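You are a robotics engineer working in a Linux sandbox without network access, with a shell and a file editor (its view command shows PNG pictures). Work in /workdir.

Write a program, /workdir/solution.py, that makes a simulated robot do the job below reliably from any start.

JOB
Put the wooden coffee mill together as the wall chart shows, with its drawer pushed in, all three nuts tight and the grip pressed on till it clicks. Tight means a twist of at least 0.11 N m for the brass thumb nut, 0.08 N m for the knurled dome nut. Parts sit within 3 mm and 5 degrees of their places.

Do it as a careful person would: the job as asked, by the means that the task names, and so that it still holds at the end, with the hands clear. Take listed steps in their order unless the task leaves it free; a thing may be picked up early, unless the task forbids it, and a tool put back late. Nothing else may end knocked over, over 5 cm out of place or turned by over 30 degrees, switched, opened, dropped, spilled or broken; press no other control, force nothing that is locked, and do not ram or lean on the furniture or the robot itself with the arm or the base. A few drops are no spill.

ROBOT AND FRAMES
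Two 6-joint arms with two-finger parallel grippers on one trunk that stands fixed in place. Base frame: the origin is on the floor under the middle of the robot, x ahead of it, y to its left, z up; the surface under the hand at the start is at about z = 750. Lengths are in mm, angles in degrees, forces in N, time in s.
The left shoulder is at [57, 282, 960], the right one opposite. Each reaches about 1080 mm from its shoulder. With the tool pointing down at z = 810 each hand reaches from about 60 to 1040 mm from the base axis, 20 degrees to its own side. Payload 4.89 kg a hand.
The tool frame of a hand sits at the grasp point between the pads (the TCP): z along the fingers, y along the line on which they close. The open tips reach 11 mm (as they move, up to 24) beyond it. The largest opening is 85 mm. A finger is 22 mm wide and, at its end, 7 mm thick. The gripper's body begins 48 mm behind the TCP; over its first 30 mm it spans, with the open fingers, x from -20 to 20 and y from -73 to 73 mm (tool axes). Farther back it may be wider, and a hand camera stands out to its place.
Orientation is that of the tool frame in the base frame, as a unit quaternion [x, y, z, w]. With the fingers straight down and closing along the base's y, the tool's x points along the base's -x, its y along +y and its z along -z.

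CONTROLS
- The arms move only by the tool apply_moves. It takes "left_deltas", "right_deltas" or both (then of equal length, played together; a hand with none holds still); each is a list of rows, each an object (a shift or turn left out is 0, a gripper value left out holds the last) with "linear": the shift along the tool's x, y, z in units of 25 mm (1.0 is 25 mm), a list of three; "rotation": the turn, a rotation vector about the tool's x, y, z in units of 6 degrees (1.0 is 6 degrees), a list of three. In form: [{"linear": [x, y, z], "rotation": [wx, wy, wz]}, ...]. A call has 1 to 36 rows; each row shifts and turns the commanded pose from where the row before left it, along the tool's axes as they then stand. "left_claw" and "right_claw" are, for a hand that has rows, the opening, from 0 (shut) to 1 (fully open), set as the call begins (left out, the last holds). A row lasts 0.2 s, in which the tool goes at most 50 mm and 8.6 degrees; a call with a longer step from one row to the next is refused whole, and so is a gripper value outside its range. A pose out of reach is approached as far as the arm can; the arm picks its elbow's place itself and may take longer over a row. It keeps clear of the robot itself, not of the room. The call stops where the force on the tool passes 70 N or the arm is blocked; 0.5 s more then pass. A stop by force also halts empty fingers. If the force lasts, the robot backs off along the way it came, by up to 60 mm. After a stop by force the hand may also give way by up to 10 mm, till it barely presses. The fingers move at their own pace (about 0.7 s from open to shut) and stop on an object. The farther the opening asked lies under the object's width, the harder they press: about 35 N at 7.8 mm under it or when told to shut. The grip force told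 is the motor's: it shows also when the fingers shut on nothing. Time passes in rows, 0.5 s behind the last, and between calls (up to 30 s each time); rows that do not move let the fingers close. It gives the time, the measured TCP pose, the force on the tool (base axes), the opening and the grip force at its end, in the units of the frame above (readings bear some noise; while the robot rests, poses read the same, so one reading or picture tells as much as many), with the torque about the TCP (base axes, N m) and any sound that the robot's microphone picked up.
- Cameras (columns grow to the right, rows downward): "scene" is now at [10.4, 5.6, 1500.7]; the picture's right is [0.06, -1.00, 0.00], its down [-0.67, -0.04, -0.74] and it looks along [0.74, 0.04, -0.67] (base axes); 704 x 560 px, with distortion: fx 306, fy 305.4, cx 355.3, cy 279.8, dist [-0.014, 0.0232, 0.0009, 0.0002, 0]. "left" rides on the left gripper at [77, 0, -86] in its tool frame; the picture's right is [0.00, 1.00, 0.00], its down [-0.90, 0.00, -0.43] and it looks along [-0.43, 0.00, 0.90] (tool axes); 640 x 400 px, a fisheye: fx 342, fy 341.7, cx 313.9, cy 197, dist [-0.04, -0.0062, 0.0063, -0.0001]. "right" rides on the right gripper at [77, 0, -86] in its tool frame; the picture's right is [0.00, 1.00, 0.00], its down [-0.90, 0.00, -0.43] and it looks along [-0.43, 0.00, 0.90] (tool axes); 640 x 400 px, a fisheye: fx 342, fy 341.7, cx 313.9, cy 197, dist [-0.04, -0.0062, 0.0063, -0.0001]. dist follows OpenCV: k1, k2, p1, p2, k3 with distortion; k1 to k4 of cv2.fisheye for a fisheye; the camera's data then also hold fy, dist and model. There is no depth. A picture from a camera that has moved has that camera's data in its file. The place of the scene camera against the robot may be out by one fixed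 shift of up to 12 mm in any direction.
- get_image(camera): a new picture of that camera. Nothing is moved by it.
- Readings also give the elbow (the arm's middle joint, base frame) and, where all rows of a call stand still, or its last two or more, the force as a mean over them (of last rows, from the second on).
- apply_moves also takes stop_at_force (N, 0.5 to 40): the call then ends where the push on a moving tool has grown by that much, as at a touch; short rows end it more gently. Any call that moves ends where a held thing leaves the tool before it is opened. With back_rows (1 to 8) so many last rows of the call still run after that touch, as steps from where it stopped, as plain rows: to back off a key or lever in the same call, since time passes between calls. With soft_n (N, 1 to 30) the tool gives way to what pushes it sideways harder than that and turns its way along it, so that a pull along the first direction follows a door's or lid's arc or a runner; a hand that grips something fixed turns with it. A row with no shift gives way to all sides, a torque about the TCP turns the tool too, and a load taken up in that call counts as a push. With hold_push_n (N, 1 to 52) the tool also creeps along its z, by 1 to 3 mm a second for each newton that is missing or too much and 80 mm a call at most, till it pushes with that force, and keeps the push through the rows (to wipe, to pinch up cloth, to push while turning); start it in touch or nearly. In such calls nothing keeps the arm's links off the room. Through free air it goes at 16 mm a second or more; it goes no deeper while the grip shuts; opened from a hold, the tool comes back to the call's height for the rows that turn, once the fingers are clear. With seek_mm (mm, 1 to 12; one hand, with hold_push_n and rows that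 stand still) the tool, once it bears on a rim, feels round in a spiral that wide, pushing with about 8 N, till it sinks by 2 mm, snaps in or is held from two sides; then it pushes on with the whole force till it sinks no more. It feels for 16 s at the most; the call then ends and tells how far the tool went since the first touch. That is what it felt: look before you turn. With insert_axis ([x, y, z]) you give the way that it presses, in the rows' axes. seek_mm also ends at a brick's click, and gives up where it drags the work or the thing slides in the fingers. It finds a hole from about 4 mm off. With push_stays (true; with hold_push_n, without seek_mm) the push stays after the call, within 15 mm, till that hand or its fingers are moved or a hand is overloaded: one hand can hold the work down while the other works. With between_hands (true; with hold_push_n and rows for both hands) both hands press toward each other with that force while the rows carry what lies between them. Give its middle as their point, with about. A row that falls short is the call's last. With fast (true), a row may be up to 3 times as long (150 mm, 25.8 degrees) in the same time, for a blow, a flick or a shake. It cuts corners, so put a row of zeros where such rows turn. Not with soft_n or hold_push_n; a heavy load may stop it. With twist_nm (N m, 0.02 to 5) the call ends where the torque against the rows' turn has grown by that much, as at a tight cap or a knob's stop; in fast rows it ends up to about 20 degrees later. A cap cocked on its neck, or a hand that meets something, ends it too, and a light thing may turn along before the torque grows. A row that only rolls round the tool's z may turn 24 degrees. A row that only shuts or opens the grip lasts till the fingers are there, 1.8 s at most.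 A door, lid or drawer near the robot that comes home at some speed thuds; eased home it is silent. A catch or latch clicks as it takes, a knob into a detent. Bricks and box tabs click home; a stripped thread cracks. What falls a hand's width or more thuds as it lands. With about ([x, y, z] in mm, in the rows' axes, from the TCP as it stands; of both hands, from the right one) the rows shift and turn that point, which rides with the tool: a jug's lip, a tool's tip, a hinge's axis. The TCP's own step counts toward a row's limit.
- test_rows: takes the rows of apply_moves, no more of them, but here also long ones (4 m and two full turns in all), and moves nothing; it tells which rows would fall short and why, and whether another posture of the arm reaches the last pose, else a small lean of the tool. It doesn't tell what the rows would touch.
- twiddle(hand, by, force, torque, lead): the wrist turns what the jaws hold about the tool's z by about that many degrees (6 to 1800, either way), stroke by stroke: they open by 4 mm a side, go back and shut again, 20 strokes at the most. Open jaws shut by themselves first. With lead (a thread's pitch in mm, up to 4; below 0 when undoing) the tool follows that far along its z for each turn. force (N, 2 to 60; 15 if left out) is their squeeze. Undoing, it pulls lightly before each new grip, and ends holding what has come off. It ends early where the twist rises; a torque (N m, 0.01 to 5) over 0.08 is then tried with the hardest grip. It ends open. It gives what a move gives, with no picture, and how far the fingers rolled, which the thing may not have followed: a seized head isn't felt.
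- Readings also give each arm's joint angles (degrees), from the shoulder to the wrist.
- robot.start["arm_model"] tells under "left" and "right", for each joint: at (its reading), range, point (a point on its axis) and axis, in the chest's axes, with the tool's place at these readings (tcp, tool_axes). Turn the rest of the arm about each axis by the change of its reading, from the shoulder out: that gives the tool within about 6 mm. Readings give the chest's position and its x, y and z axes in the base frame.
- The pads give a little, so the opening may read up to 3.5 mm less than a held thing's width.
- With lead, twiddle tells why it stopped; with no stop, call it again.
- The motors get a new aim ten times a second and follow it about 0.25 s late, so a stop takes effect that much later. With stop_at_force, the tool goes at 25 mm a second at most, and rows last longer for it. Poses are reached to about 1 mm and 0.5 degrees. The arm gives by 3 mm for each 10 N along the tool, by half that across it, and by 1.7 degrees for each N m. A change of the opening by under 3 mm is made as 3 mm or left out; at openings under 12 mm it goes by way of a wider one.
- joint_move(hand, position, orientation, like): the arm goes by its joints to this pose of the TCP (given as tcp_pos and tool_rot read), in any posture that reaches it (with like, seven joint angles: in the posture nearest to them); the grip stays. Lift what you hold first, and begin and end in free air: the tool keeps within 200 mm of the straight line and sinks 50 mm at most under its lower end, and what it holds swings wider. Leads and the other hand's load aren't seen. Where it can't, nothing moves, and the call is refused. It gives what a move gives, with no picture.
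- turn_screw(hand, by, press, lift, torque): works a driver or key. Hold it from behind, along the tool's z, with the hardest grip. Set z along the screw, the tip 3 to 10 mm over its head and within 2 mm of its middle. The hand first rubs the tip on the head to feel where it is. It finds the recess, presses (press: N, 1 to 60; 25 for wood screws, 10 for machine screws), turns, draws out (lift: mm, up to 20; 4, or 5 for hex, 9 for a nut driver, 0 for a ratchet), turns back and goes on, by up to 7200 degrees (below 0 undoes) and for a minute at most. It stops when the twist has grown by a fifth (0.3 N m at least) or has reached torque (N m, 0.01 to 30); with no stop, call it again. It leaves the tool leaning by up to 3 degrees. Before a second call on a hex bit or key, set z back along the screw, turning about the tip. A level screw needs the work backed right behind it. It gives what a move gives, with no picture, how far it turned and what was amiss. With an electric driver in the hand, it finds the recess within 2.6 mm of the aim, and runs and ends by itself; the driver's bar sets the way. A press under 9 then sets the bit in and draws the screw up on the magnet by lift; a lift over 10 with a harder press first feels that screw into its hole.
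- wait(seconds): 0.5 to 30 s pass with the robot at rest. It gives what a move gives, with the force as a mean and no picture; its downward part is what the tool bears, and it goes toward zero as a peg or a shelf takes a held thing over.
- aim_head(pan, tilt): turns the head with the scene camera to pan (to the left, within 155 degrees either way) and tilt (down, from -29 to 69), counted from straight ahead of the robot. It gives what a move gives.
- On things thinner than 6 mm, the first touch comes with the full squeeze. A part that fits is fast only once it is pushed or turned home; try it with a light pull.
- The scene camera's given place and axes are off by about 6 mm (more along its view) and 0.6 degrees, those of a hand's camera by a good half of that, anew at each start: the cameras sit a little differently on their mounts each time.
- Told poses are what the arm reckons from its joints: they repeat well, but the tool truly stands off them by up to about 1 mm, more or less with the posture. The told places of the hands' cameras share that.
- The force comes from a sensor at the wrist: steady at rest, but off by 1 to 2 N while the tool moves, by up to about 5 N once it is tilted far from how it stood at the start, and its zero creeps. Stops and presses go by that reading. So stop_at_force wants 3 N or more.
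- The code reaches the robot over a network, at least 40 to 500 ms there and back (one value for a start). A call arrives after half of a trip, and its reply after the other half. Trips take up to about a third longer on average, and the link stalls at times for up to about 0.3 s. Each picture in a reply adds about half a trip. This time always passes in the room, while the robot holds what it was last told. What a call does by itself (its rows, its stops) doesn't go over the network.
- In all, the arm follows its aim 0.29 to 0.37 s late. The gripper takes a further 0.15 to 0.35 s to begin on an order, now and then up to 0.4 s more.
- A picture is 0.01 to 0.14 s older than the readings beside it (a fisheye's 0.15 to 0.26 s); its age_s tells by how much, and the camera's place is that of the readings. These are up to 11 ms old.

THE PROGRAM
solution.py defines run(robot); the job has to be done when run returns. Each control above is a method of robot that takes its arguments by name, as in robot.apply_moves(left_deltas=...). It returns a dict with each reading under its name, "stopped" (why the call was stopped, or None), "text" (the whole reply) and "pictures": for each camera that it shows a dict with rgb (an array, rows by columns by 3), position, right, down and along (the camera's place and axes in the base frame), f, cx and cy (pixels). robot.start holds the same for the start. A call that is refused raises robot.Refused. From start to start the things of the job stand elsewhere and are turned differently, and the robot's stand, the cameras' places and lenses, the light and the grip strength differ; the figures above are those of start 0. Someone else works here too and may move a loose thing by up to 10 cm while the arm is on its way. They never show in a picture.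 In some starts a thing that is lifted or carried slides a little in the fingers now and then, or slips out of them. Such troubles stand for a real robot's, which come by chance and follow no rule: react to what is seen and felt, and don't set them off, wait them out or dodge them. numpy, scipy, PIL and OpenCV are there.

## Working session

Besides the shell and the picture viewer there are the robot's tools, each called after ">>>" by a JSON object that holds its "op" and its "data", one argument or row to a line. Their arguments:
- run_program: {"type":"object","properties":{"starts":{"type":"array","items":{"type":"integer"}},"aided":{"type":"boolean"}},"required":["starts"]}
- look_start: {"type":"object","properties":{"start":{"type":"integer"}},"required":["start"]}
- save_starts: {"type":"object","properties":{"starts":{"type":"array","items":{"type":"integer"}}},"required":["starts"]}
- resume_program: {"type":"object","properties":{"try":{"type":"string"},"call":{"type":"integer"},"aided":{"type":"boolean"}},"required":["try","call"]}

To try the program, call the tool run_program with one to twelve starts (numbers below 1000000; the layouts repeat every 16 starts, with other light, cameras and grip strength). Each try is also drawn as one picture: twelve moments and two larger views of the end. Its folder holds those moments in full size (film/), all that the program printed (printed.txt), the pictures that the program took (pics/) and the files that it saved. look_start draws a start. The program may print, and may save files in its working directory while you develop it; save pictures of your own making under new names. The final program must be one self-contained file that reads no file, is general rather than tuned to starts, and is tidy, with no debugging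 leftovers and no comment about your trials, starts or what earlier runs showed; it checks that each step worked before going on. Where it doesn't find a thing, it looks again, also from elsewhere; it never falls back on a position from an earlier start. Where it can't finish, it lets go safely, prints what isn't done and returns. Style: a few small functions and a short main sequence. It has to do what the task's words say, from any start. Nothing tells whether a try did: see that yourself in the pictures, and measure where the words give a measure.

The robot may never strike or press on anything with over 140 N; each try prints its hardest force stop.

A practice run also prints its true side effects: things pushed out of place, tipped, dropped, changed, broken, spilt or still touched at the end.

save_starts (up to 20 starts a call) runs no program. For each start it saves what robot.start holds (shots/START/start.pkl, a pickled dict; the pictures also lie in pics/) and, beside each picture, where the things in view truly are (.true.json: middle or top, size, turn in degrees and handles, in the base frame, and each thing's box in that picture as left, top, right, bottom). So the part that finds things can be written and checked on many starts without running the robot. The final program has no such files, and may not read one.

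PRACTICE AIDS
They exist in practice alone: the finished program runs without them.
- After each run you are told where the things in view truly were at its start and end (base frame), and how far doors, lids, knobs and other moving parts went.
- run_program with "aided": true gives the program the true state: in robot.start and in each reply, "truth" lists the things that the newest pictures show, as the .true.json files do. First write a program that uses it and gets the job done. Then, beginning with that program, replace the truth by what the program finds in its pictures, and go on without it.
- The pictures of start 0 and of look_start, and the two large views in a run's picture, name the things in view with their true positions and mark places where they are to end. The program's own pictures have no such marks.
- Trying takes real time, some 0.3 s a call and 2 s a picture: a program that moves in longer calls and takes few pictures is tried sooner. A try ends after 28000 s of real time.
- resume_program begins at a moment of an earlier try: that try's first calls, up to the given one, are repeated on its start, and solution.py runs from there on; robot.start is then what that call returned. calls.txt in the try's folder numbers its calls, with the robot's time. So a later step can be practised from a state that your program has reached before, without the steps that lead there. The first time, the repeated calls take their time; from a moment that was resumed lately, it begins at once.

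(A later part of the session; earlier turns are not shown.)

View /workdir/pics/m.png

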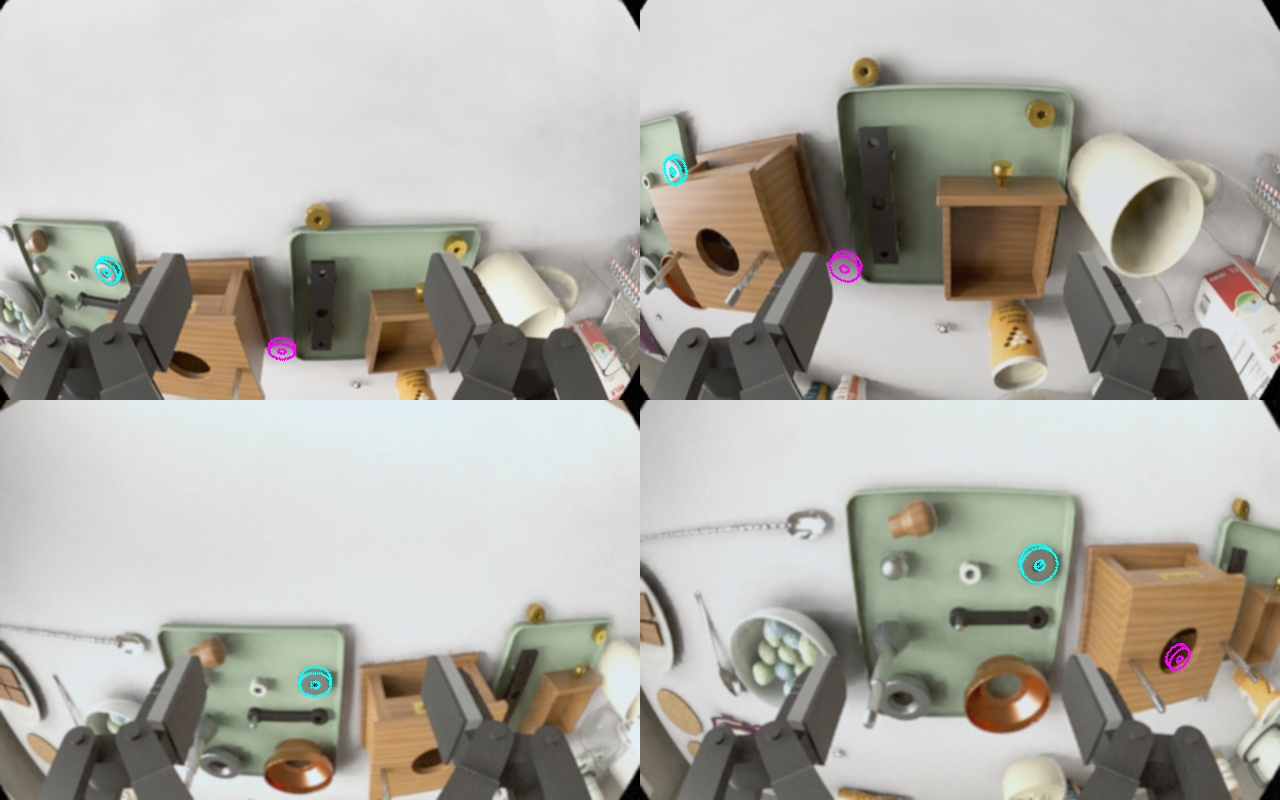

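```bash
cd /workdir/dev; ls; wc -l p*.py x_*.py; cat build.sh; cat p1_geometry.py p2_vision.py
```

```text
build.sh
d0.py
d2.py
mock.py
mont.py
off.py
old
p1_geometry.py
p2_vision.py
p3_parts.py
p4_hand.py
p5_search.py
p6_bench.py
p7_plan.py
p8_moves.py
p9_job.py
x_debug.py
x_exp.py
x_tools.py
  159 p1_geometry.py
  160 p2_vision.py
   72 p3_parts.py
  138 p4_hand.py
   79 p5_search.py
   90 p6_bench.py
   86 p7_plan.py
  177 p8_moves.py
  280 p9_job.py
   55 x_debug.py
   59 x_exp.py
   34 x_tools.py
 1389 total
#!/bin/bash
cd /workdir/dev
if [ "$1" = final ]; then cat p[1-9]*.py > ../solution.py; else cat p[1-9]*.py x_tools.py x_debug.py $1 > ../solution.py; fi
python3 -m py_compile ../solution.py && wc -l ../solution.py
from itertools import product

import cv2
import numpy as np
from scipy.spatial.transform import Rotation

# ---------------------------------------------------------------- poses (4 x 4, mm and degrees)

X, Y, Z = np.eye(3)


def shift(x=0., y=0., z=0.):
    T = np.eye(4)
    T[:3, 3] = x, y, z
    return T


def turn(x=0., y=0., z=0.):
    T = np.eye(4)
    T[:3, :3] = Rotation.from_rotvec([x, y, z], degrees=True).as_matrix()
    return T


def carry(T, points):
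    return np.asarray(points, float) @ T[:3, :3].T + T[:3, 3]


def rotvec(T):
    return Rotation.from_matrix(T[:3, :3]).as_rotvec(degrees=True)


def heading(v):
    return np.degrees(np.arctan2(v[1], v[0]))


def lean(T):
    return np.degrees(np.arccos(np.clip(T[2, 2], -1, 1)))


def wrap(angle, period=360):
    return (angle + period / 2) % period - period / 2


def unit(v):
    return v / (np.linalg.norm(v, axis=-1, keepdims=True) + 1e-9)


inv, norm = np.linalg.inv, np.linalg.norm

# ---------------------------------------------------------------- solids


def line(a, b, step):
    """Points on a straight edge, each with its direction."""
    a, b = np.asarray(a, float), np.asarray(b, float)
    n = max(1, int(norm(b - a) / step))
    return np.hstack([a + np.outer((np.arange(n) + .5) / n, b - a), np.tile(unit(b - a), (n, 1))])


def circle(x, y, z, r, step):
    a = np.linspace(0, 2 * np.pi, max(10, int(2 * np.pi * r / step)), endpoint=False)
    c, s = np.cos(a), np.sin(a)
    return np.column_stack([x + r * c, y + r * s, z + 0 * a, -s, c, 0 * a])


class Box:
    """A block between two corners, with upright bores (x, y, radius)."""

    def __init__(self, lo, hi, bores=(), place=np.eye(4)):
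        self.lo, self.hi, self.bores, self.place = np.minimum(lo, hi), np.maximum(lo, hi), bores, place
        self.hull = carry(place, [[x, y, z] for x in (lo[0], hi[0]) for y in (lo[1], hi[1]) for z in (lo[2], hi[2])])
        self.back = inv(place)

    def holds(self, P):
        inside = ((P > self.lo + .1) & (P < self.hi - .1)).all(-1)
        for x, y, r in self.bores:
            inside &= np.hypot(P[..., 0] - x, P[..., 1] - y) > r + .1
        return inside

    def edges(self, eye, step):
        corners = carry(self.back, self.hull)
        found = [line(corners[i], corners[i + d], step) for d in (1, 2, 4) for i in range(8) if not i & d]
        return np.vstack(found + [circle(x, y, self.hi[2], r, step / 2) for x, y, r in self.bores])


class Lathe:
    """A closed outline of (radius, height) corners, turned about the z axis."""

    def __init__(self, outline, place=np.eye(4)):
        self.outline, self.place, self.back = np.array(outline, float), place, inv(place)
        self.hull = carry(place, np.vstack([circle(0, 0, z, r, r / 4)[:, :3] for r, z in outline if r]))
        self.low = self.outline[:, 1].min() - 1
        cells = np.round((self.outline - [0, self.low]) * 10).astype(np.int32)
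        section = cv2.fillPoly(np.zeros(cells.max(0)[::-1] + 10, np.uint8), [cells], 1)
        self.section = cv2.erode(section, np.ones((5, 5), np.uint8)).astype(bool)

    def holds(self, P):
        rows, columns = self.section.shape
        return self.section[np.clip((P[..., 2] - self.low) * 10 + .5, 0, rows - 1).astype(int),
                            np.minimum(np.hypot(P[..., 0], P[..., 1]) * 10 + .5, columns - 1).astype(int)]

    def edges(self, eye, step):
        """The sharp rims, and the outline of everything else."""
        found, sides = [], unit(np.roll(self.outline, -1, 0) - self.outline)
        for (r, z), before, after in zip(self.outline, np.roll(sides, 1, 0), sides):
            if r:
                rim = circle(0, 0, z, r, step)
                sight = np.column_stack([rim[:, :2] @ eye[:2] / r - r, eye[2] - rim[:, 2]])
                grazed = (sight @ [before[1], -before[0]]) * (sight @ [after[1], -after[0]]) < 0
                found.append(rim[grazed | (before @ after < .83)])
        for (r0, z0), (r1, z1) in zip(self.outline, self.outline[1:]):
            if z1 > z0 + 1 and r0 and r1:
                graze = (r0 + (r1 - r0) / (z1 - z0) * (eye[2] - z0)) / (np.hypot(eye[0], eye[1]) + 1e-9)
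                for a in np.arctan2(eye[1], eye[0]) + np.arccos(np.clip(graze, -1, 1)) * np.array([-1, 1]):
                    c, s = np.cos(a), np.sin(a)
                    found += [line([r0 * c, r0 * s, z0], [r1 * c, r1 * s, z1], step * .7)] * int(abs(graze) < 1)
        return np.vstack(found)


def tube(r, z0, z1, bore=0., place=np.eye(4)):
    return Lathe([(bore, z0), (r, z0), (r, z1), (bore, z1)], place)


class Shape:
    def __init__(self, *pieces):
        self.pieces = pieces
        self.hull = np.vstack([p.hull for p in pieces])
        self.middle = (self.hull.min(0) + self.hull.max(0)) / 2
        self.radius = norm(self.hull - self.middle, axis=1).max()
        scatter = np.random.default_rng(0).uniform(self.hull.min(0), self.hull.max(0), (600, 3))
        self.core = scatter[self.holds(scatter)][:40]

    def holds(self, points):
        return np.any([p.holds(carry(p.back, points)) for p in self.pieces], 0)

    def hides(self, points, eye):
        """Which of the points cannot be seen from the eye (both in the shape's frame)."""
        way = unit(eye - points)
        near = ((self.middle - points) * way).sum(1)
        chord = self.radius ** 2 + near ** 2 - ((self.middle - points) ** 2).sum(1)
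        maybe = (chord > 0) & (near + self.radius > 0)
        start = np.maximum(near[maybe] - np.sqrt(chord[maybe]), 0)
        end = np.minimum(near[maybe] + np.sqrt(chord[maybe]), norm(eye - points[maybe], axis=1))
        t = start[:, None] + np.outer(end - start, np.linspace(0, 1, 20 + int(self.radius * .6)) ** 1.6)
        probes = points[maybe, None] + t[..., None] * way[maybe, None]
        hidden = np.zeros(len(points), bool)
        hidden[maybe] = self.holds(probes).any(1)
        return hidden

    def edges(self, T, eye, others=(), step=None):
        """The edge points (own frame) and their directions that show from the eye, past other (shape, pose)s."""
        own_eye, found = carry(inv(T), eye), []
        for p in self.pieces:
            e = p.edges(carry(p.back, own_eye), step or 1.2 + self.radius / 25)
            found.append(np.hstack([carry(p.place, e[:, :3]), e[:, 3:] @ p.place[:3, :3].T]))
        e = np.vstack(found)
        for shape, pose in ((self, T), *others):
            e = e[~shape.hides(carry(inv(pose) @ T, e[:, :3]), carry(inv(pose), eye))]
        return e[:, :3], e[:, 3:]

# ---------------------------------------------------------------- pictures

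# Against the table's colour: log(red / green) and log(green / blue), their spreads, least and most brightness.
WOOD, COPPER, BRASS = (.37, .47, .13, .21, .03, 9), (.65, .68, .33, .28, .03, 9), (.27, 1., .11, .3, .03, 9)
BLACK, STEEL, WHITE = (.03, .08, .16, .2, -1, .3), (-.01, .07, .09, .11, .13, 9), (.01, .08, .06, .09, .5, 9)
GREEN, BARE = (-.1, .24, .11, .11, .03, 9), (0, .01, .06, .06, .3, 9)


class View:
    """A hand camera's picture, with the camera's pose and what stands in its way."""

    def __init__(self, picture, pose, white, blockers=()):
        self.pose, self.eye, self.blockers = pose, pose[:3, 3], list(blockers)
        self.focal, self.centre = np.array([picture['f'], picture['fy']]), np.array([picture['cx'], picture['cy']])
        self.dist = np.r_[picture['dist'][::-1], 1]
        self.colour = cv2.GaussianBlur(picture['rgb'].astype(np.float32), (0, 0), .8) / white.astype(np.float32)
        self.tone = np.sqrt(self.colour + .04)
        self.size = np.array(self.colour.shape[1::-1])
        gx, gy = (cv2.Sobel(self.tone, -1, *d, scale=1 / 8) for d in ((1, 0), (0, 1)))
        self.noise = max(np.percentile(np.hypot(norm(gx, axis=2), norm(gy, axis=2)), 25), .0015)
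        across = [norm(gx * np.cos(a) + gy * np.sin(a), axis=2) for a in np.arange(12) * np.pi / 12]
        ridges = [across[k] - 1.2 * across[k - 6] - .7 * cv2.GaussianBlur(across[k], (0, 0), 4) for k in range(12)]
        self.edginess = [self.strength(ridge).astype(np.float32) for ridge in ridges]
        self.spread = {}

    def strength(self, gradient):
        return np.clip((gradient - self.noise) / (.012 + 2 * self.noise), 0, 1)

    def project(self, points):
        q = (points - self.eye) @ self.pose[:3, :3]
        r = np.hypot(q[..., 0], q[..., 1]) + 1e-9
        angle = np.arctan2(r, q[..., 2])
        return self.centre + self.focal * q[..., :2] * (angle * np.polyval(self.dist, angle ** 2) / r)[..., None]

    def shows(self, uv, margin=4):
        return (uv > margin).all(-1) & (uv < self.size - margin).all(-1) & (norm(uv - self.centre, axis=-1) < 335)

    def read(self, image, uv):
        flat = uv.reshape(len(uv), -1, 2).astype(np.float32)
        return cv2.remap(image, flat, None, cv2.INTER_LINEAR, borderMode=cv2.BORDER_REPLICATE).reshape(*uv.shape[:-1], -1)

    def cover(self, things):
        """Which pixels the (shape, pose)s cover."""
        mask = np.zeros(self.colour.shape[:2], np.uint8)
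        for shape, T in things:
            for piece in shape.pieces:
                corners = carry(T, piece.hull)
                if ((corners - self.eye) @ self.pose[:3, 2]).min() > 0:
                    cv2.fillConvexPoly(mask, cv2.convexHull(self.project(corners).round().astype(np.int32)), 1)
        return mask

    def painted(self, paint, others=()):
        """How much each pixel looks like a paint; not a number where something known is in the way."""
        red, green, blue = np.moveaxis(np.log(self.colour + .03), 2, 0)
        a, b, a_spread, b_spread, least, most = paint
        like = np.exp(-(((red - green - a) / a_spread) ** 2 + ((green - blue - b) / b_spread) ** 2) ** 2 / 2)
        like *= np.clip(np.minimum(self.colour[..., 1] - least, most - self.colour[..., 1]) / .08 + .5, 0, 1)
        like[cv2.dilate(self.cover([*self.blockers, *others]), np.ones((3, 3))) > 0] = np.nan
        return like.astype(np.float32)

    def pick(self, image, points):
        """The image's values where the points show; not a number where they do not."""
        uv = self.project(points)
        u, v = np.moveaxis(np.clip(uv + .5, 0, self.size - 1).astype(int), -1, 0)
        return np.where(self.shows(uv), image[v, u], np.nan)

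    def outline(self, shape, T, others=(), step=None):
        """Edge points of a shape that should show: own coordinates, pixels and normals in the picture."""
        points, ways = shape.edges(T, self.eye, (*self.blockers, *others), step)
        uv = self.project(carry(T, points))
        normals = unit(self.project(carry(T, points + .1 * ways)) - uv)[:, ::-1] * [1, -1]
        keep = self.shows(uv)
        return points[keep], uv[keep], normals[keep]

    def support(self, uv, normals, slack):
        """Mean edge strength under outlines (..., n, 2), each point allowed to be off by slack pixels."""
        if slack not in self.spread:
            kernel = cv2.getStructuringElement(cv2.MORPH_ELLIPSE, (2 * slack + 1,) * 2)
            self.spread[slack] = np.stack([cv2.GaussianBlur(cv2.dilate(e, kernel), (0, 0), .3 + slack / 2)
                                           for e in self.edginess])
        way = np.round(np.arctan2(normals[..., 1], normals[..., 0]) * 12 / np.pi).astype(int) % 12
        u, v = np.moveaxis(np.clip(uv + .5, 0, self.size - 1).astype(int), -1, 0)
        return self.spread[slack][way, v, u].mean(-1)

    def snap(self, uv, normals, reach):
        """How far along its normal each point has to go to lie on an edge, and how clear that edge is."""
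        offsets = np.arange(-reach - .75, reach + .8, .25)
        across = uv[:, None] + offsets[:, None] * normals[:, None]
        tone = sum(self.read(self.tone, across + k * normals[:, None, ::-1] * [1, -1]) for k in (-1, 0, 1)) / 3
        slope, offsets = norm(tone[:, 4:] - tone[:, :-4], axis=2), offsets[2:-2]
        peak = (slope[:, 1:-1] >= slope[:, :-2]) & (slope[:, 1:-1] >= slope[:, 2:])
        merit = peak * np.sqrt(slope[:, 1:-1]) * np.exp(-.7 * (offsets[1:-1] / reach) ** 2)
        rows, best = np.arange(len(uv)), merit.argmax(1)
        return offsets[best + 1], self.strength(slope[rows, best + 1]) * peak[rows, best]


def nudge(T, q, frame):
    """The pose T after a shift q[:3] and a turn q[3:] in the given frame."""
    return frame @ shift(*q[:3]) @ turn(*q[3:]) @ inv(frame) @ T


def fit(shape, T, views, give, axes=np.eye(4), pivot=None, others=(), expected=None, reaches=(5, 3, 2, 1.5)):
    """Pulls a pose onto the edges in the views; returns it and the share of its edges that were seen.

    give: how far the pose may differ from the expected one, along and about the axes (0 holds it)."""
    expected, give = T if expected is None else expected, np.array(give, float)
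    frame = axes.copy()
    frame[:3, 3] = carry(expected, shape.middle if pivot is None else pivot)
    off = inv(frame) @ T @ inv(expected) @ frame
    q, free = np.r_[off[:3, 3], rotvec(off)], np.flatnonzero(give)
    for reach in reaches:
        seen = [(view, *view.outline(shape, nudge(expected, q, frame), others)) for view in views]
        seen = [(view, points, uv, normals, *view.snap(uv, normals, reach)) for view, points, uv, normals in seen
                if len(points) > 5]
        if not seen:
            return T, 0.

        def misses(q):
            pose = nudge(expected, q, frame)
            return np.concatenate([((view.project(carry(pose, points)) - uv) * normals).sum(1) - gone
                                   for view, points, uv, normals, gone, _ in seen])

        clear = np.concatenate([s[5] for s in seen])
        miss = misses(q)
        slopes = np.column_stack([(misses(q + .01 * np.eye(6)[k]) - miss) / .01 * give[k] for k in free])
        step = np.zeros(len(free))
        for scale in (1, .5, .3, .3, .3):
            weight = clear / (1 + ((miss + slopes @ step) / (scale * reach)) ** 2) ** 2 * min(1, 150 / len(clear))
            step = -np.linalg.solve(slopes.T * weight @ slopes + np.eye(len(free)),
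                                    slopes.T * weight @ miss + q[free] / give[free])
        q[free] += step * give[free]
    return nudge(expected, q, frame), float(np.mean(clear * np.exp(-((miss + slopes @ step) / 1.2) ** 2)))


def grid(*axes):
    return np.stack(np.meshgrid(*axes, indexing='ij'), -1).reshape(-1, len(axes))


def span(half, step):
    return np.arange(-int(half / step), int(half / step) + 1) * step


def best_shift(shape, T, views, shifts, slack, others=()):
    """The best supported among shifted copies of a pose, and its support."""
    total, count = np.zeros(len(shifts)), 0
    for view in views:
        points, _, normals = view.outline(shape, T, others, 1.5 + shape.radius / 12)
        if len(points) > 5:
            total += view.support(view.project(carry(T, points) + shifts[:, None]), normals, slack) * len(points)
            count += len(points)
    return shift(*shifts[total.argmax()]) @ T, total.max() / max(count, 1)


def best_place(shape, T, views, half, turns, others=()):
    """The best supported pose within half a width of T, turned about the upright by one of the angles."""
    middle = shift(*carry(T, shape.middle))
    shifts = grid(*[span(half, max(1., half / 12))] * 2, [0])
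    return max((best_shift(shape, nudge(T, [0, 0, 0, 0, 0, a], middle), views, shifts, 2, others) for a in turns),
               key=lambda one: one[1])[0]
```

```bash
cd /workdir/dev; cat p3_parts.py p4_hand.py
```

```text
# ---------------------------------------------------------------- the mill and its parts (origin: middle of the underside)

TABLE, TRAY, RIM = 750., 754., 762.
POST = 49.

BODY = Shape(Box([-60, -60, 78], [60, 60, 85.7], [(0, 0, 21.7)]), Box([-60.5, -60.5, 2], [60.5, 60.5, 11]),
             Box([-55, 44.5, 11], [55, 55, 78]), Box([-55, -44.5, 11], [55, -55, 78]),
             Box([-55, -44.5, 48], [-44, 44.5, 78]), Box([44, -44.5, 11], [55, 44.5, 78]),
             tube(3, 85, 140, place=shift(y=POST)), tube(3, 85, 140, place=shift(y=-POST)))
DRAWER = Shape(Box([-8, -46.75, 0], [0, 46.75, 38.5]), Box([0, 37.5, 0], [92.5, 42.6, 34.5]),
               Box([0, -37.5, 0], [92.5, -42.6, 34.5]), Box([87.5, -37.5, 0], [92.5, 37.5, 34.5]),
               Box([0, -37.5, 0], [87.5, 37.5, 4]),
               Lathe([(0, 0), (3.5, 0), (3.5, 11), (7.5, 12), (7.5, 19), (0, 19)], shift(-8, 0, 19.3) @ turn(y=-90)))
SPINDLE = Shape(Lathe([(0, 0), (4, 0), (4, 13), (15.75, 13), (15.75, 15), (7.75, 37), (0, 37)]), tube(6, 36, 79),
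                tube(4, 78, 119))
RING = Shape(Lathe([(17, 0), (21, 0), (21, 12), (27, 12), (27, 21), (15, 21), (10.75, 14)]))
HOPPER = Shape(Lathe([(28, 0), (30, 0), (30, 13), (39.75, 26.5), (39.75, 38), (37.5, 38), (37.5, 27.5), (23.75, 12.75),
                      (16.5, 12.75), (16.5, 10.5), (28, 10.5)]))
BRIDGE = Shape(Box([-59.5, -11, 0], [59.5, 11, 8], [(0, 0, 6.1), (POST, 0, 3.2), (-POST, 0, 3.2)]))
THUMB_NUT = Shape(Lathe([(3, 0), (7, 0), (7, 5), (10.3, 5), (10.3, 14), (3, 14)]))
SPACER = Shape(tube(8, 0, 12, 4.3))
WHEEL = Shape(tube(14.7, 0, 8.7, 4.1))
CRANK = Shape(tube(10, 0, 8.7, 4.1), Box([8, -5.75, 0], [62, 5.75, 8.25]), tube(8.75, 0, 8.7, place=shift(68)),
              tube(3.5, 8.7, 22, place=shift(68)))
DOME_NUT = Shape(Lathe([(0, 0), (10.7, 0), (10.7, 12.5), (9, 16), (6.5, 18.7), (3, 20), (0, 20)]))
GRIP = Shape(Lathe([(4, 0), (9, 0), (9, 10), (13.3, 17.3), (13.3, 26.8), (9.75, 30.5), (5, 33), (0, 33), (0, 14), (4, 14)]))


class Part:
    """A loose part, and where it is: by itself (pose), on the mill (fitted, in the mill's frame) or neither.

    seat: its place on the mill; proud: how far above that it may be when it is let go.
    band, width, spots: the heights between which it is held, its width there, and where that is.
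    lies: the (tilt, lift)s in which it can rest, the usual one first; twins: the turns that leave it the same."""

    def __init__(self, name, shape, paint, seat, band, width, lies=((0, 0),), twins=range(0, 360, 15), spots=((0, 0),),
                 proud=0.):
        self.name, self.shape, self.paint, self.seat, self.proud = name, shape, paint, seat, proud
        self.band, self.width, self.spots, self.lies = band, width, spots, lies
        self.twins, self.round = np.array([turn(z=a) for a in twins]), len(twins) > 2
        self.pose = self.fitted = None

    def resting(self, tilt, lift=0):
        """Its poses at one tilt on the ground, with its middle over the origin."""
        T = turn(y=tilt) @ shift(*-self.shape.middle)
        T = shift(z=lift - carry(T, self.shape.hull)[:, 2].min()) @ T
        step = (360 if tilt % 180 == 0 else 20) if self.round else 10
        return [turn(z=yaw) @ T for yaw in range(0, 360 if self.round else 360 // len(self.twins), step)]

    def give(self, T):
        """How far a guess at its pose may be corrected."""
        if 5 < lean(T) < 175:
            return [4, 4, 1, 6, 6, 8]
        return [4, 4, 0, 0, 0, 0 if self.round else 8]


def mill_parts():
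    """The parts in the order of the wall chart."""
    across, any_way = turn(z=-90), ((0, 0), (180, 0), (90, 0))
    return [Part('drawer', DRAWER, WOOD, shift(-54.5, 0, 11), (20, 34.5), 5, twins=[0], spots=[(25, -40), (25, 40)]),
            Part('spindle', SPINDLE, STEEL, shift(z=54), (58, 79), 12, ((0, 0), (96.5, 0))),
            Part('grinding ring', RING, STEEL, shift(z=74), (12, 21), 54, any_way, proud=3.),
            Part('hopper', HOPPER, COPPER, shift(z=86), (26.5, 38), 79.5, ((0, 0), (180, 0), (70, 0))),
            Part('bridge', BRIDGE, BLACK, shift(z=124) @ across, (0, 8), 22, ((0, 7), (0, 0)), [0, 180]),
            Part('left thumb nut', THUMB_NUT, BRASS, shift(0, POST, 132), (5, 14), 20.6, any_way, proud=5.5),
            Part('right thumb nut', THUMB_NUT, BRASS, shift(0, -POST, 132), (5, 14), 20.6, any_way, proud=5.5),
            Part('spacer', SPACER, WHITE, shift(z=134), (0, 12), 16, ((0, 0), (90, 0))),
            Part('setting wheel', WHEEL, STEEL, shift(z=146), (0, 8.7), 29.4, ((0, 0), (90, 0))),
            Part('crank', CRANK, BLACK, shift(z=155) @ turn(z=-15), (0, 8.25), 11.5, twins=[0], spots=[(24, 0), (36, 0)]),
            Part('dome nut', DOME_NUT, STEEL, shift(z=164), (0, 12.5), 21.4, ((0, 0), (90, 0)), proud=8.7),
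            Part('grip', GRIP, WOOD, None, (17.3, 26.8), 26.6, ((90, 0), (76, 0), (0, 0), (180, 0)), proud=8.)]

# ---------------------------------------------------------------- the hands

DOWN = turn(y=180)
OPEN = 85.


def tool(yaw, tilt=0., roll=0.):
    """Fingers down, tilted towards the heading yaw; the camera rides on the other side."""
    return turn(z=yaw) @ turn(y=-tilt) @ turn(x=roll) @ DOWN


def fingertip(gap):
    """How far the fingers reach beyond the TCP."""
    return np.sqrt(57 ** 2 - (gap / 2 - 5.7) ** 2) - 32.7


def mirrored(boxes):
    return Shape(*[Box(np.multiply(lo, [1, s, 1]), np.multiply(hi, [1, s, 1])) for lo, hi in boxes for s in (-1, 1)])


def finger_boxes(gap):
    g, tip = gap / 2, fingertip(gap)
    return [([-11, g, tip - 40], [11, g + 7.5, tip]), ([-13, g + 5, tip - 50], [13, g + 14, tip - 18]),
            ([-20, g, tip - 62], [20, g + 34, tip - 38])]


class PadEdges(Shape):
    """The edges of the open pads that the hand's own camera sees."""

    def __init__(self):
        self.middle, self.radius = np.zeros(3), 50
        ends = [((-11, 42.55, -24.5), (-11, 42.55, 9)), ((-9, 42.55, 11), (9, 42.55, 11)), ((11, 43.7, -24.5), (11, 43.7, 9)),
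                ((11, 50.05, -24.5), (11, 50.05, 1)), ((11, 44.55, -26.5), (11, 48.55, -26.5))]
        self.lines = np.vstack([line(*np.multiply(pair, [1, s, 1]), 1.) for pair in ends for s in (-1, 1)])

    def edges(self, T, eye, others=(), step=None):
        return self.lines[:, :3], self.lines[:, 3:]


def between(a, b, pace):
    """Poses from a to b, one for each row. The yaw never passes the back, where the wrist would run out."""
    ends = [np.r_[T[:3, 3], Rotation.from_matrix((T @ DOWN)[:3, :3]).as_euler('ZYX', degrees=True)] for T in (a, b)]
    way = ends[1] - ends[0]
    n = int(max(norm(way[:3]) / pace, norm(way[3:]) / min(7.5, pace))) + 1
    return [shift(*q[:3]) @ tool(q[3], -q[4], q[5]) for q in ends[0] + np.outer(np.arange(1, n + 1) / n, way)]


class Mishap(Exception):
    """A step went wrong in a way that another try may mend."""


class Hand:
    """One arm with its camera. load is the part that it holds, held that part's pose in the tool frame."""

    def __init__(self, robot, side):
        self.robot, self.side, self.outward = robot, side, 1 if side == 'left' else -1
        self.load, self.held, self.heard = None, None, ''
        self.note(robot.start)
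        self.aim = self.pose
        self.calibrate(robot.start['pictures'][side])

    def note(self, reply):
        self.pose = shift(*reply[self.side + '_tcp_pos'])
        self.pose[:3, :3] = Rotation.from_quat(reply[self.side + '_tool_rot']).as_matrix()
        self.gap, self.force = reply[self.side + '_finger_gap'], np.array(reply[self.side + '_force'])
        self.heard += ' '.join(line for line in reply['text'].splitlines() if 'heard' in line)
        return reply

    def calibrate(self, picture):
        """Finds how the camera really sits on the hand from where the open pads show."""
        told = shift(*picture['position'])
        told[:3, :3] = Rotation.from_matrix(np.column_stack([picture[k] for k in ('right', 'down', 'along')])).as_matrix()
        told = inv(self.pose) @ told
        self.white = np.median(picture['rgb'][60:160, 200:440].reshape(-1, 3), 0)
        pads, views = PadEdges(), [View(picture, told, self.white)]
        T, _ = best_shift(pads, np.eye(4), views, grid(span(8, 1), span(8, 1), span(16, 1.5)) @ told[:3, :3].T, 2)
        T, _ = fit(pads, T, views, [4, 4, 6, .3, .3, .3], told, told[:3, 3], expected=np.eye(4))
        self.mount = inv(T) @ told

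    def look(self):
        picture = self.robot.get_image(camera=self.side)['pictures'][self.side]
        return View(picture, self.pose @ self.mount, self.white, [(mirrored(finger_boxes(self.gap)), self.pose)])

    def stretch(self, T):
        """How far the arm has to stretch for a pose, as a share of its length."""
        x, y, z = np.moveaxis(T[..., :3, 3] - 242 * T[..., :3, 2] - [60, 420 * self.outward, 960], -1, 0)
        return np.hypot(np.sqrt(np.maximum(x ** 2 + y ** 2 - 134 ** 2, 0)) - 100, z) / 817

    def within_reach(self, T):
        """The pose, drawn in towards the shoulder as far as need be."""
        while self.stretch(T) > .985:
            T = shift(*5 * unit([60, 420 * self.outward, 960] - T[:3, 3])) @ T
        return T

    def move(self, *goals, pace=45., gap=None, **options):
        """Goes through the poses; tells whether the hand got to the last one unhindered."""
        path = [self.aim]
        for goal in goals:
            path += between(path[-1], goal, pace)
        if gap is not None:
            options[self.side + '_claw'] = float(np.clip(gap / OPEN, 0, 1))
        for first in range(0, len(path) - 1, 36):
            piece = path[first:first + 37]
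            steps = [inv(a) @ b for a, b in zip(piece, piece[1:])]
            options[self.side + '_deltas'] = [{'linear': (s[:3, 3] / 25).tolist(), 'rotation': (rotvec(s) / 6).tolist()}
                                              for s in steps]
            self.reply = self.note(self.robot.apply_moves(**options))
            self.aim = min(piece, key=lambda T: norm((T - self.pose)[:3, 3])) if self.reply['stopped'] else piece[-1]
            short = (self.pose - self.aim)[:3, 3]
            if norm(short) > .7:
                self.aim = shift(*short) @ self.aim
            if norm(rotvec(inv(self.aim) @ self.pose)) > 1.5:
                self.aim = self.pose
            if self.load and self.gap < self.load.width - min(4.5, self.load.width / 2):
                part = self.give_up_load()
                raise Mishap(f'the {part.name} slipped out of the fingers')
            if self.reply['stopped'] or norm(short) > 8:
                return False
        return True

    def fingers(self, gap):
        self.move(self.aim, gap=gap)

    def twiddle(self, **options):
        """Turns what is between the fingers, then rolls the open hand back to where it began; returns the report."""
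        before = self.reply[self.side + '_joint angles'][-1]
        reply = self.note(self.robot.twiddle(hand=self.side, **options))
        back = before - reply[self.side + '_joint angles'][-1]
        rows = [{'rotation': [0, 0, back / 6 / (abs(back) // 20 + 1)]}] * int(abs(back) // 20 + 1)
        self.reply = self.note(self.robot.apply_moves(**{self.side + '_deltas': rows}))
        self.aim = self.pose
        return reply['text']

    def give_up_load(self):
        part, self.load = self.load, None
        part.pose = self.pose @ self.held
        return part
```

```bash
cd /workdir/dev; cat p5_search.py p6_bench.py p7_plan.py
```

```text
# ---------------------------------------------------------------- finding things


def paint_share(view, paint, points):
    """The mean likeness of the points (..., n, 3) that show, marked down where few of them do."""
    like = view.pick(paint, points)
    return np.nansum(like, -1) / np.maximum(np.isfinite(like).sum(-1), .6 * points.shape[-2])


def sweep(shape, view, paint, cells, rests):
    """Tries the resting poses on all the cells; yields the best guess of each tile and pose, with its merit."""
    slack = 2 if shape.radius < 45 else 3
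    about = cv2.blur(np.nan_to_num(paint), (int(shape.radius),) * 2)
    cells = cells[view.pick(about, cells + carry(rests[0], shape.middle)) > .1]
    tiles = (cells[:, :2] // 50) @ [1, 1000]
    for tile in np.unique(tiles):
        for T in rests:
            here = cells[tiles == tile]
            share = paint_share(view, paint, here[:, None] + carry(T, shape.core[:20]))
            here, share = here[share > .4], share[share > .4]
            if len(here):
                points, _, normals = view.outline(shape, shift(*here.mean(0)) @ T, step=2 + shape.radius / 10)
                if len(points) > 12:
                    uv = view.project(carry(T, points) + here[:, None])
                    merit = (view.support(uv, normals, slack) - .4 * view.support(uv, normals[:, ::-1] * [1, -1], slack)) * share ** .5
                    yield merit.max(), shift(*here[merit.argmax()]) @ T


def standing_out(view, paint, shape, T):
    """How well a shape is filled with its paint and set off from calm surroundings in the picture."""
    cover, free = view.cover([(shape, T)]), np.isfinite(paint)
    inside = (cover > 0) & free
    around = (cv2.dilate(cover, np.ones((21, 21))) > cv2.dilate(cover, np.ones((7, 7)))) & free
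    if min(inside.sum(), around.sum()) < 30:
        return 0.
    calm = 1 - np.max([edges[around] for edges in view.edginess], 0).mean()
    tones, beside = (view.tone[where][::1 + where.sum() // 150] for where in (inside, around))
    off = tones[:, None] - beside
    alike = abs(off.mean(2)) + 4 * norm(off - off.mean(2, keepdims=True), axis=2) < .07
    distinct = 1 - np.minimum(alike.mean(1) * 6, 1).mean()
    return paint_share(view, paint, carry(T, shape.core)) * calm * (.2 + .8 * distinct) * min(1, 1.3 * inside.sum() / cover.sum())


def judge(part, T, views, paints, others):
    """Fits a guess to the two views that show it best; returns the pose and a score from 0 to 1."""
    shape, core, scores = part.shape, carry(T, part.shape.core), []
    worth = {view: np.isfinite(view.pick(paints[view], core)).mean() / norm(view.eye - core[0]) for view in views}
    best = [view for view in sorted(views, key=worth.get)[-2:] if worth[view] >= .6 * max(worth.values())]
    give = np.array(part.give(T))
    T = best_place(shape, T, best, 3 + shape.radius / 25, span(give[5], 150 / shape.radius), others)
    for view in best:
        T, score = fit(shape, T, [view], give, others=others)
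        scores.append(score * standing_out(view, paints[view], shape, T) ** .5)
    return T, np.mean(scores)


def search(part, views, cells, others, rests, hunches=()):
    """Looks for a part on the cells; returns (pose, score from 0 to 1)s, the likeliest first."""
    paints, tries = {view: view.painted(part.paint, others) for view in views}, list(hunches)
    for view in views:
        guesses = sorted(sweep(part.shape, view, paints[view], cells, rests), key=lambda guess: -guess[0])
        tries += [T for merit, T in guesses[:4] if merit > .6 * guesses[0][0]]
    return sorted([(None, 0.)] + [judge(part, T, views, paints, others) for T in tries], key=lambda one: -one[1])


def find_tray(view):
    """The green tray in front of a camera, as its shape and pose."""
    cells = grid(span(250, 1), span(250, 1), [RIM - 2]) + [view.eye[0] + 130, view.eye[1], 0]
    green = (view.pick(view.painted(GREEN), cells) > .5).reshape(501, 501).astype(np.uint8)
    green = cv2.morphologyEx(cv2.morphologyEx(green, cv2.MORPH_OPEN, np.ones((3, 3))), cv2.MORPH_CLOSE, np.ones((13, 13)))
    blobs = cv2.findContours(green.T.copy(), cv2.RETR_EXTERNAL, cv2.CHAIN_APPROX_SIMPLE)[0]
    for blob in sorted(blobs, key=cv2.contourArea)[-1:]:
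        middle, size, angle = cv2.minAreaRect(blob)
        if min(size) > 100:
            x, y = np.array(size) / 2
            rims = [Box([s * (x - 3.5), -y, 0], [s * x, y, RIM - TABLE]) for s in (-1, 1)]
            rims += [Box([-x, s * (y - 3.5), 0], [x, s * y, RIM - TABLE]) for s in (-1, 1)]
            return Shape(Box([-x, -y, 0], [x, y, TRAY - TABLE]), *rims), shift(*(cells[0, :2] + middle), TABLE) @ turn(z=angle)

# ---------------------------------------------------------------- what stands where

SURE, LIKELY = .4, .25


class Bench:
    """The hands and all that is known of the table. Fitted parts go with the mill."""

    def __init__(self, robot):
        self.hands = self.left, self.right = Hand(robot, 'left'), Hand(robot, 'right')
        self.mill, self.parts = Part('body', BODY, WOOD, None, None, 0, twins=[0]), mill_parts()
        self.trays, self.bumps, self.first_views, self.first_poses = [], [], [], {}

    def things(self, *but):
        """The (shape, pose)s of the mill and of the parts that are not in a hand."""
        found = [(part, part.pose if part.fitted is None else self.mill.pose @ part.fitted)
                 for part in (self.mill, *self.parts)]
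        return [(part.shape, T) for part, T in found if T is not None and part not in but]

    def on_tray(self, points):
        inside = np.zeros(len(points), bool)
        for shape, T in self.trays:
            inside |= (abs(carry(inv(T), points)[:, :2]) < shape.hull.max(0)[:2]).all(1)
        return inside

    def known_ground(self, points):
        """Which points lie on, between or before the trays, where no stray things stand."""
        (left, _), (right, _) = corners = [(carry(T, shape.hull), T) for shape, T in self.trays]
        far = np.where(points[..., 1] > left[:, 1].min(), left[:, 0].max(), right[:, 0].max())
        front = min(left[:, 0].min(), right[:, 0].min())
        within = (points[..., 1] < left[:, 1].max()) & (points[..., 1] > right[:, 1].min()) & (points[..., 0] < far)
        return within | (points[..., 0] < front - 10)

    def cells(self, centre, half, step):
        """Points on the ground round a centre."""
        points = grid(span(half, step), span(half, step), [TABLE]) + [*centre[:2], 0]
        points[self.on_tray(points), 2] = TRAY
        return points

    def nearer_hand(self, T):
        return self.left if T[1, 3] > self.mill.pose[1, 3] else self.right

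    def other(self, hand):
        return self.right if hand is self.left else self.left

    def find_mill(self, views, centre, half, yaws=span(30, 7.5), others=()):
        rests = [turn(z=yaw) for yaw in yaws]
        T, score = search(self.mill, views, grid(span(half, 5), span(half, 5), [TABLE]) + [*centre[:2], 0], others, rests)[0]
        if score > LIKELY:
            self.mill.pose = T
        return score > LIKELY

    def check_mill(self, hand, view):
        """Corrects the mill's pose by a view of this hand; tells whether it stood where it was thought to."""
        load = [(hand.load.shape, hand.pose @ hand.held)] if hand.load else []
        T, score = fit(BODY, self.mill.pose, [view], [3, 3, 0, 0, 0, 3], others=self.things(self.mill) + load)
        if score > SURE:
            self.mill.pose = T
            return True
        was = self.mill.pose
        if not self.find_mill([view, self.other(hand).look()], was[:3, 3], 130, heading(was[:3, 0]) + span(45, 7.5), load):
            raise Mishap('the mill is not where it was')
        return norm((self.mill.pose - was)[:3, 3]) < 5

    def find(self, part, views, cells, need, lies=None, hunches=()):
        """Looks for a loose part, passing over look-alikes that have been there from the beginning."""
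        rests = [T for lie in lies or part.lies for T in part.resting(*lie)]
        found = search(part, views, cells, self.things(part), rests, hunches)[:3]
        T, score = max(((T, score - (score > need and self.fixture(part, T))) for T, score in found), key=lambda one: one[1])
        if score > need:
            part.pose = T
        return score > need

    def fixture(self, part, T):
        """How well a pose away from all the parts' first places fits the first views, too."""
        middle = carry(T, part.shape.middle)
        if not self.first_poses or min(norm(middle - place) for place in self.first_poses) < 20:
            return 0.
        return judge(part, T, self.first_views, {view: view.painted(part.paint) for view in self.first_views}, [])[1]

    def free_spot(self, hand, part):
        """A bare place before the tray on this hand's side, well away from other things."""
        shape, T = self.trays[hand is self.right]
        spots = grid(span(40, 20), span(80, 20), [TABLE]) + [carry(T, shape.hull)[:, 0].min() - 100, T[1, 3] + 60 * hand.outward, 0]
        patches = spots[:, None] + grid(span(40, 5), span(40, 5), [0])
        bare = np.fmax.reduce([view.pick(view.painted(BARE), patches) for view in self.first_views])
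        room = np.min([norm(spots - carry(T, shape.middle), axis=1) - shape.radius for shape, T in self.things(part)], 0)
        merit = 20 * (bare > .3).mean(1) + np.minimum(room, 80) / 20 - norm(spots - spots.mean(0), axis=1) / 200
        return shift(*spots[merit.argmax()])

# ---------------------------------------------------------------- choosing how to hold a part

TOO_HARD = 60


def opening(part):
    return min(OPEN, part.width + 9)


def hand_points(part):
    """Points on those faces of the hand that can point down, as it opens and shuts on a part."""
    inner, outer, tip = part.width / 2, opening(part) / 2, fingertip(part.width)
    boxes = [([-11, inner, tip - 20], [11, outer + 7.5, tip], 4), ([-13, inner, tip - 40], [13, outer + 14, tip - 18], 6),
             ([-20, inner, -60], [20, outer + 34, tip - 38], 7), ([-20, 0, -78], [20, min(73, outer + 45), -48], 6),
             ([-42, 0, -160], [42, 45, -78], 14), ([20, 0, -120], [100, 22, -76], 8), ([-60, 0, -300], [60, 70, -160], 35)]
    found = []
    for lo, hi, step in boxes:
        points = grid(*[np.linspace(a, b, int((b - a) / step) + 2) for a, b in zip(lo, hi)])
        found.append(points[(points[:, 0] == lo[0]) | (points[:, 0] == hi[0]) | (points[:, 2] == hi[2])])
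    return np.vstack(found + [points * [1, -1, 1] for points in found])


def relief(things, corner):
    """How high the things stand, on a millimetre grid that begins at the corner."""
    heights = np.full((700, 700), TABLE, np.float32)
    hulls = [carry(T, piece.hull) for shape, T in things for piece in shape.pieces]
    for hull in sorted(hulls, key=lambda hull: hull[:, 2].max()):
        cv2.fillConvexPoly(heights, cv2.convexHull((hull[:, :2] - corner).round().astype(np.int32)), hull[:, 2].max())
    return heights


def hindrance(bench, hand, part, poses):
    """What speaks against coming straight down to each of the tool poses with this part."""
    flat = poses.reshape(-1, 4, 4)
    yaw, leaning = wrap(heading(flat[:, :3, 1].T) - 90), np.degrees(np.arccos(np.clip(-flat[:, 2, 2], -1, 1)))
    cost = leaning / 25 + np.maximum(leaning - 45, 0) / 8 + abs(yaw + 45 * hand.outward) / 200
    stretch = hand.stretch(shift(z=70) @ flat)
    cost += 100 * np.maximum(stretch - .95, 0)
    cost[(stretch > .99) | (abs(yaw) > 140) | (leaning > 68) | (abs(flat[:, 2, 1]) > .17)] = np.inf
    corner, points = flat[0, :2, 3] - 350, hand_points(part).astype(np.float32)
    heights = relief(bench.things(part) + bench.trays + bench.bumps, corner)
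    layers = [(cv2.dilate(heights, cv2.getStructuringElement(cv2.MORPH_ELLIPSE, (2 * wide + 1,) * 2)) + up, weight)
              for wide, up, weight in ((1, .5, 200), (2, 1, 10), (4, 1.5, 3), (8, 2.5, 1))]
    unknown = ~bench.known_ground(grid(np.arange(700), np.arange(700)) + corner).reshape(700, 700).T
    layers.append((unknown * (TABLE + 100), 2))
    for some in np.array_split(np.flatnonzero(np.isfinite(cost)), 30):
        placed = points @ flat[some, :3, :3].transpose(0, 2, 1) + flat[some, None, :3, 3]
        cell = np.clip(placed[..., :2] - corner + .5, 0, 699).astype(int) @ [1, 700]
        for layer, weight in layers:
            cost[some] += weight * np.clip((layer.ravel()[cell] - placed[..., 2]).max(1) / 1.5, 0, 1)
    return cost.reshape(poses.shape[:-2])


def holds(part):
    """Tool poses in a part's frame that grasp it, and how poor a grasp each one is."""
    (low, high), tip = part.band, fingertip(part.width)
    yaws, tilts = (0, 180)[:1 + (len(part.twins) < 2)], (0, 15, -15, 25, -25, 35, -35, 45, -45, 60, -60, 90, -90, 135, -135)
    found, cost = [], []
    for (x, y), yaw, tilt, aside, deep in product(part.spots, yaws, tilts, (0, -6, 6), np.arange(-4, (high - low) / 2 + 6, 1.2)):
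        hold = shift(x, y, (low + high) / 2) @ tool(yaw, tilt) @ shift(aside, 0, deep - tip)
        touch = carry(inv(hold), grid([x], [y], np.linspace(low, high, 20)))
        overlap = (high - low) * np.clip(np.minimum(11 - abs(touch[:, 0]), tip - touch[:, 2]) / 6, 0, 1).mean()
        if overlap > .7:
            found.append(hold)
            cost.append(10 / overlap + abs(aside) / 4 + deep / 30 + (abs(x) > 30))
    return np.array(found), np.array(cost)


def level(part):
    """A part's pose; a round one is spun about its axis till its y axis is level."""
    T = part.pose
    return shift(*T[:3, 3]) @ turn(z=heading(T[:3, 2]) * (1 < lean(T) < 179)) @ turn(y=lean(T)) if part.round else T


def plan_grasp(bench, hand, part, targets):
    """The best tool pose to take a part in, so that it can be set down at one of the targets, and its cost."""
    grips, cost = holds(part)
    picks = level(part) @ part.twins[:, None] @ grips
    cost = cost + hindrance(bench, hand, part, picks) + (2 - picks[..., :3, 1] @ hand.aim[:3, 1]) / 4
    usable = np.flatnonzero(cost.min(0) < TOO_HARD)
    if not len(usable):
        return None, np.inf
    puts = hindrance(bench, hand, part, np.array(targets)[:, None] @ grips[usable])
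    picks, cost = picks[:, usable], cost[:, usable] + puts.min(0)
    return picks.reshape(-1, 4, 4)[cost.argmin()], cost.min()
```

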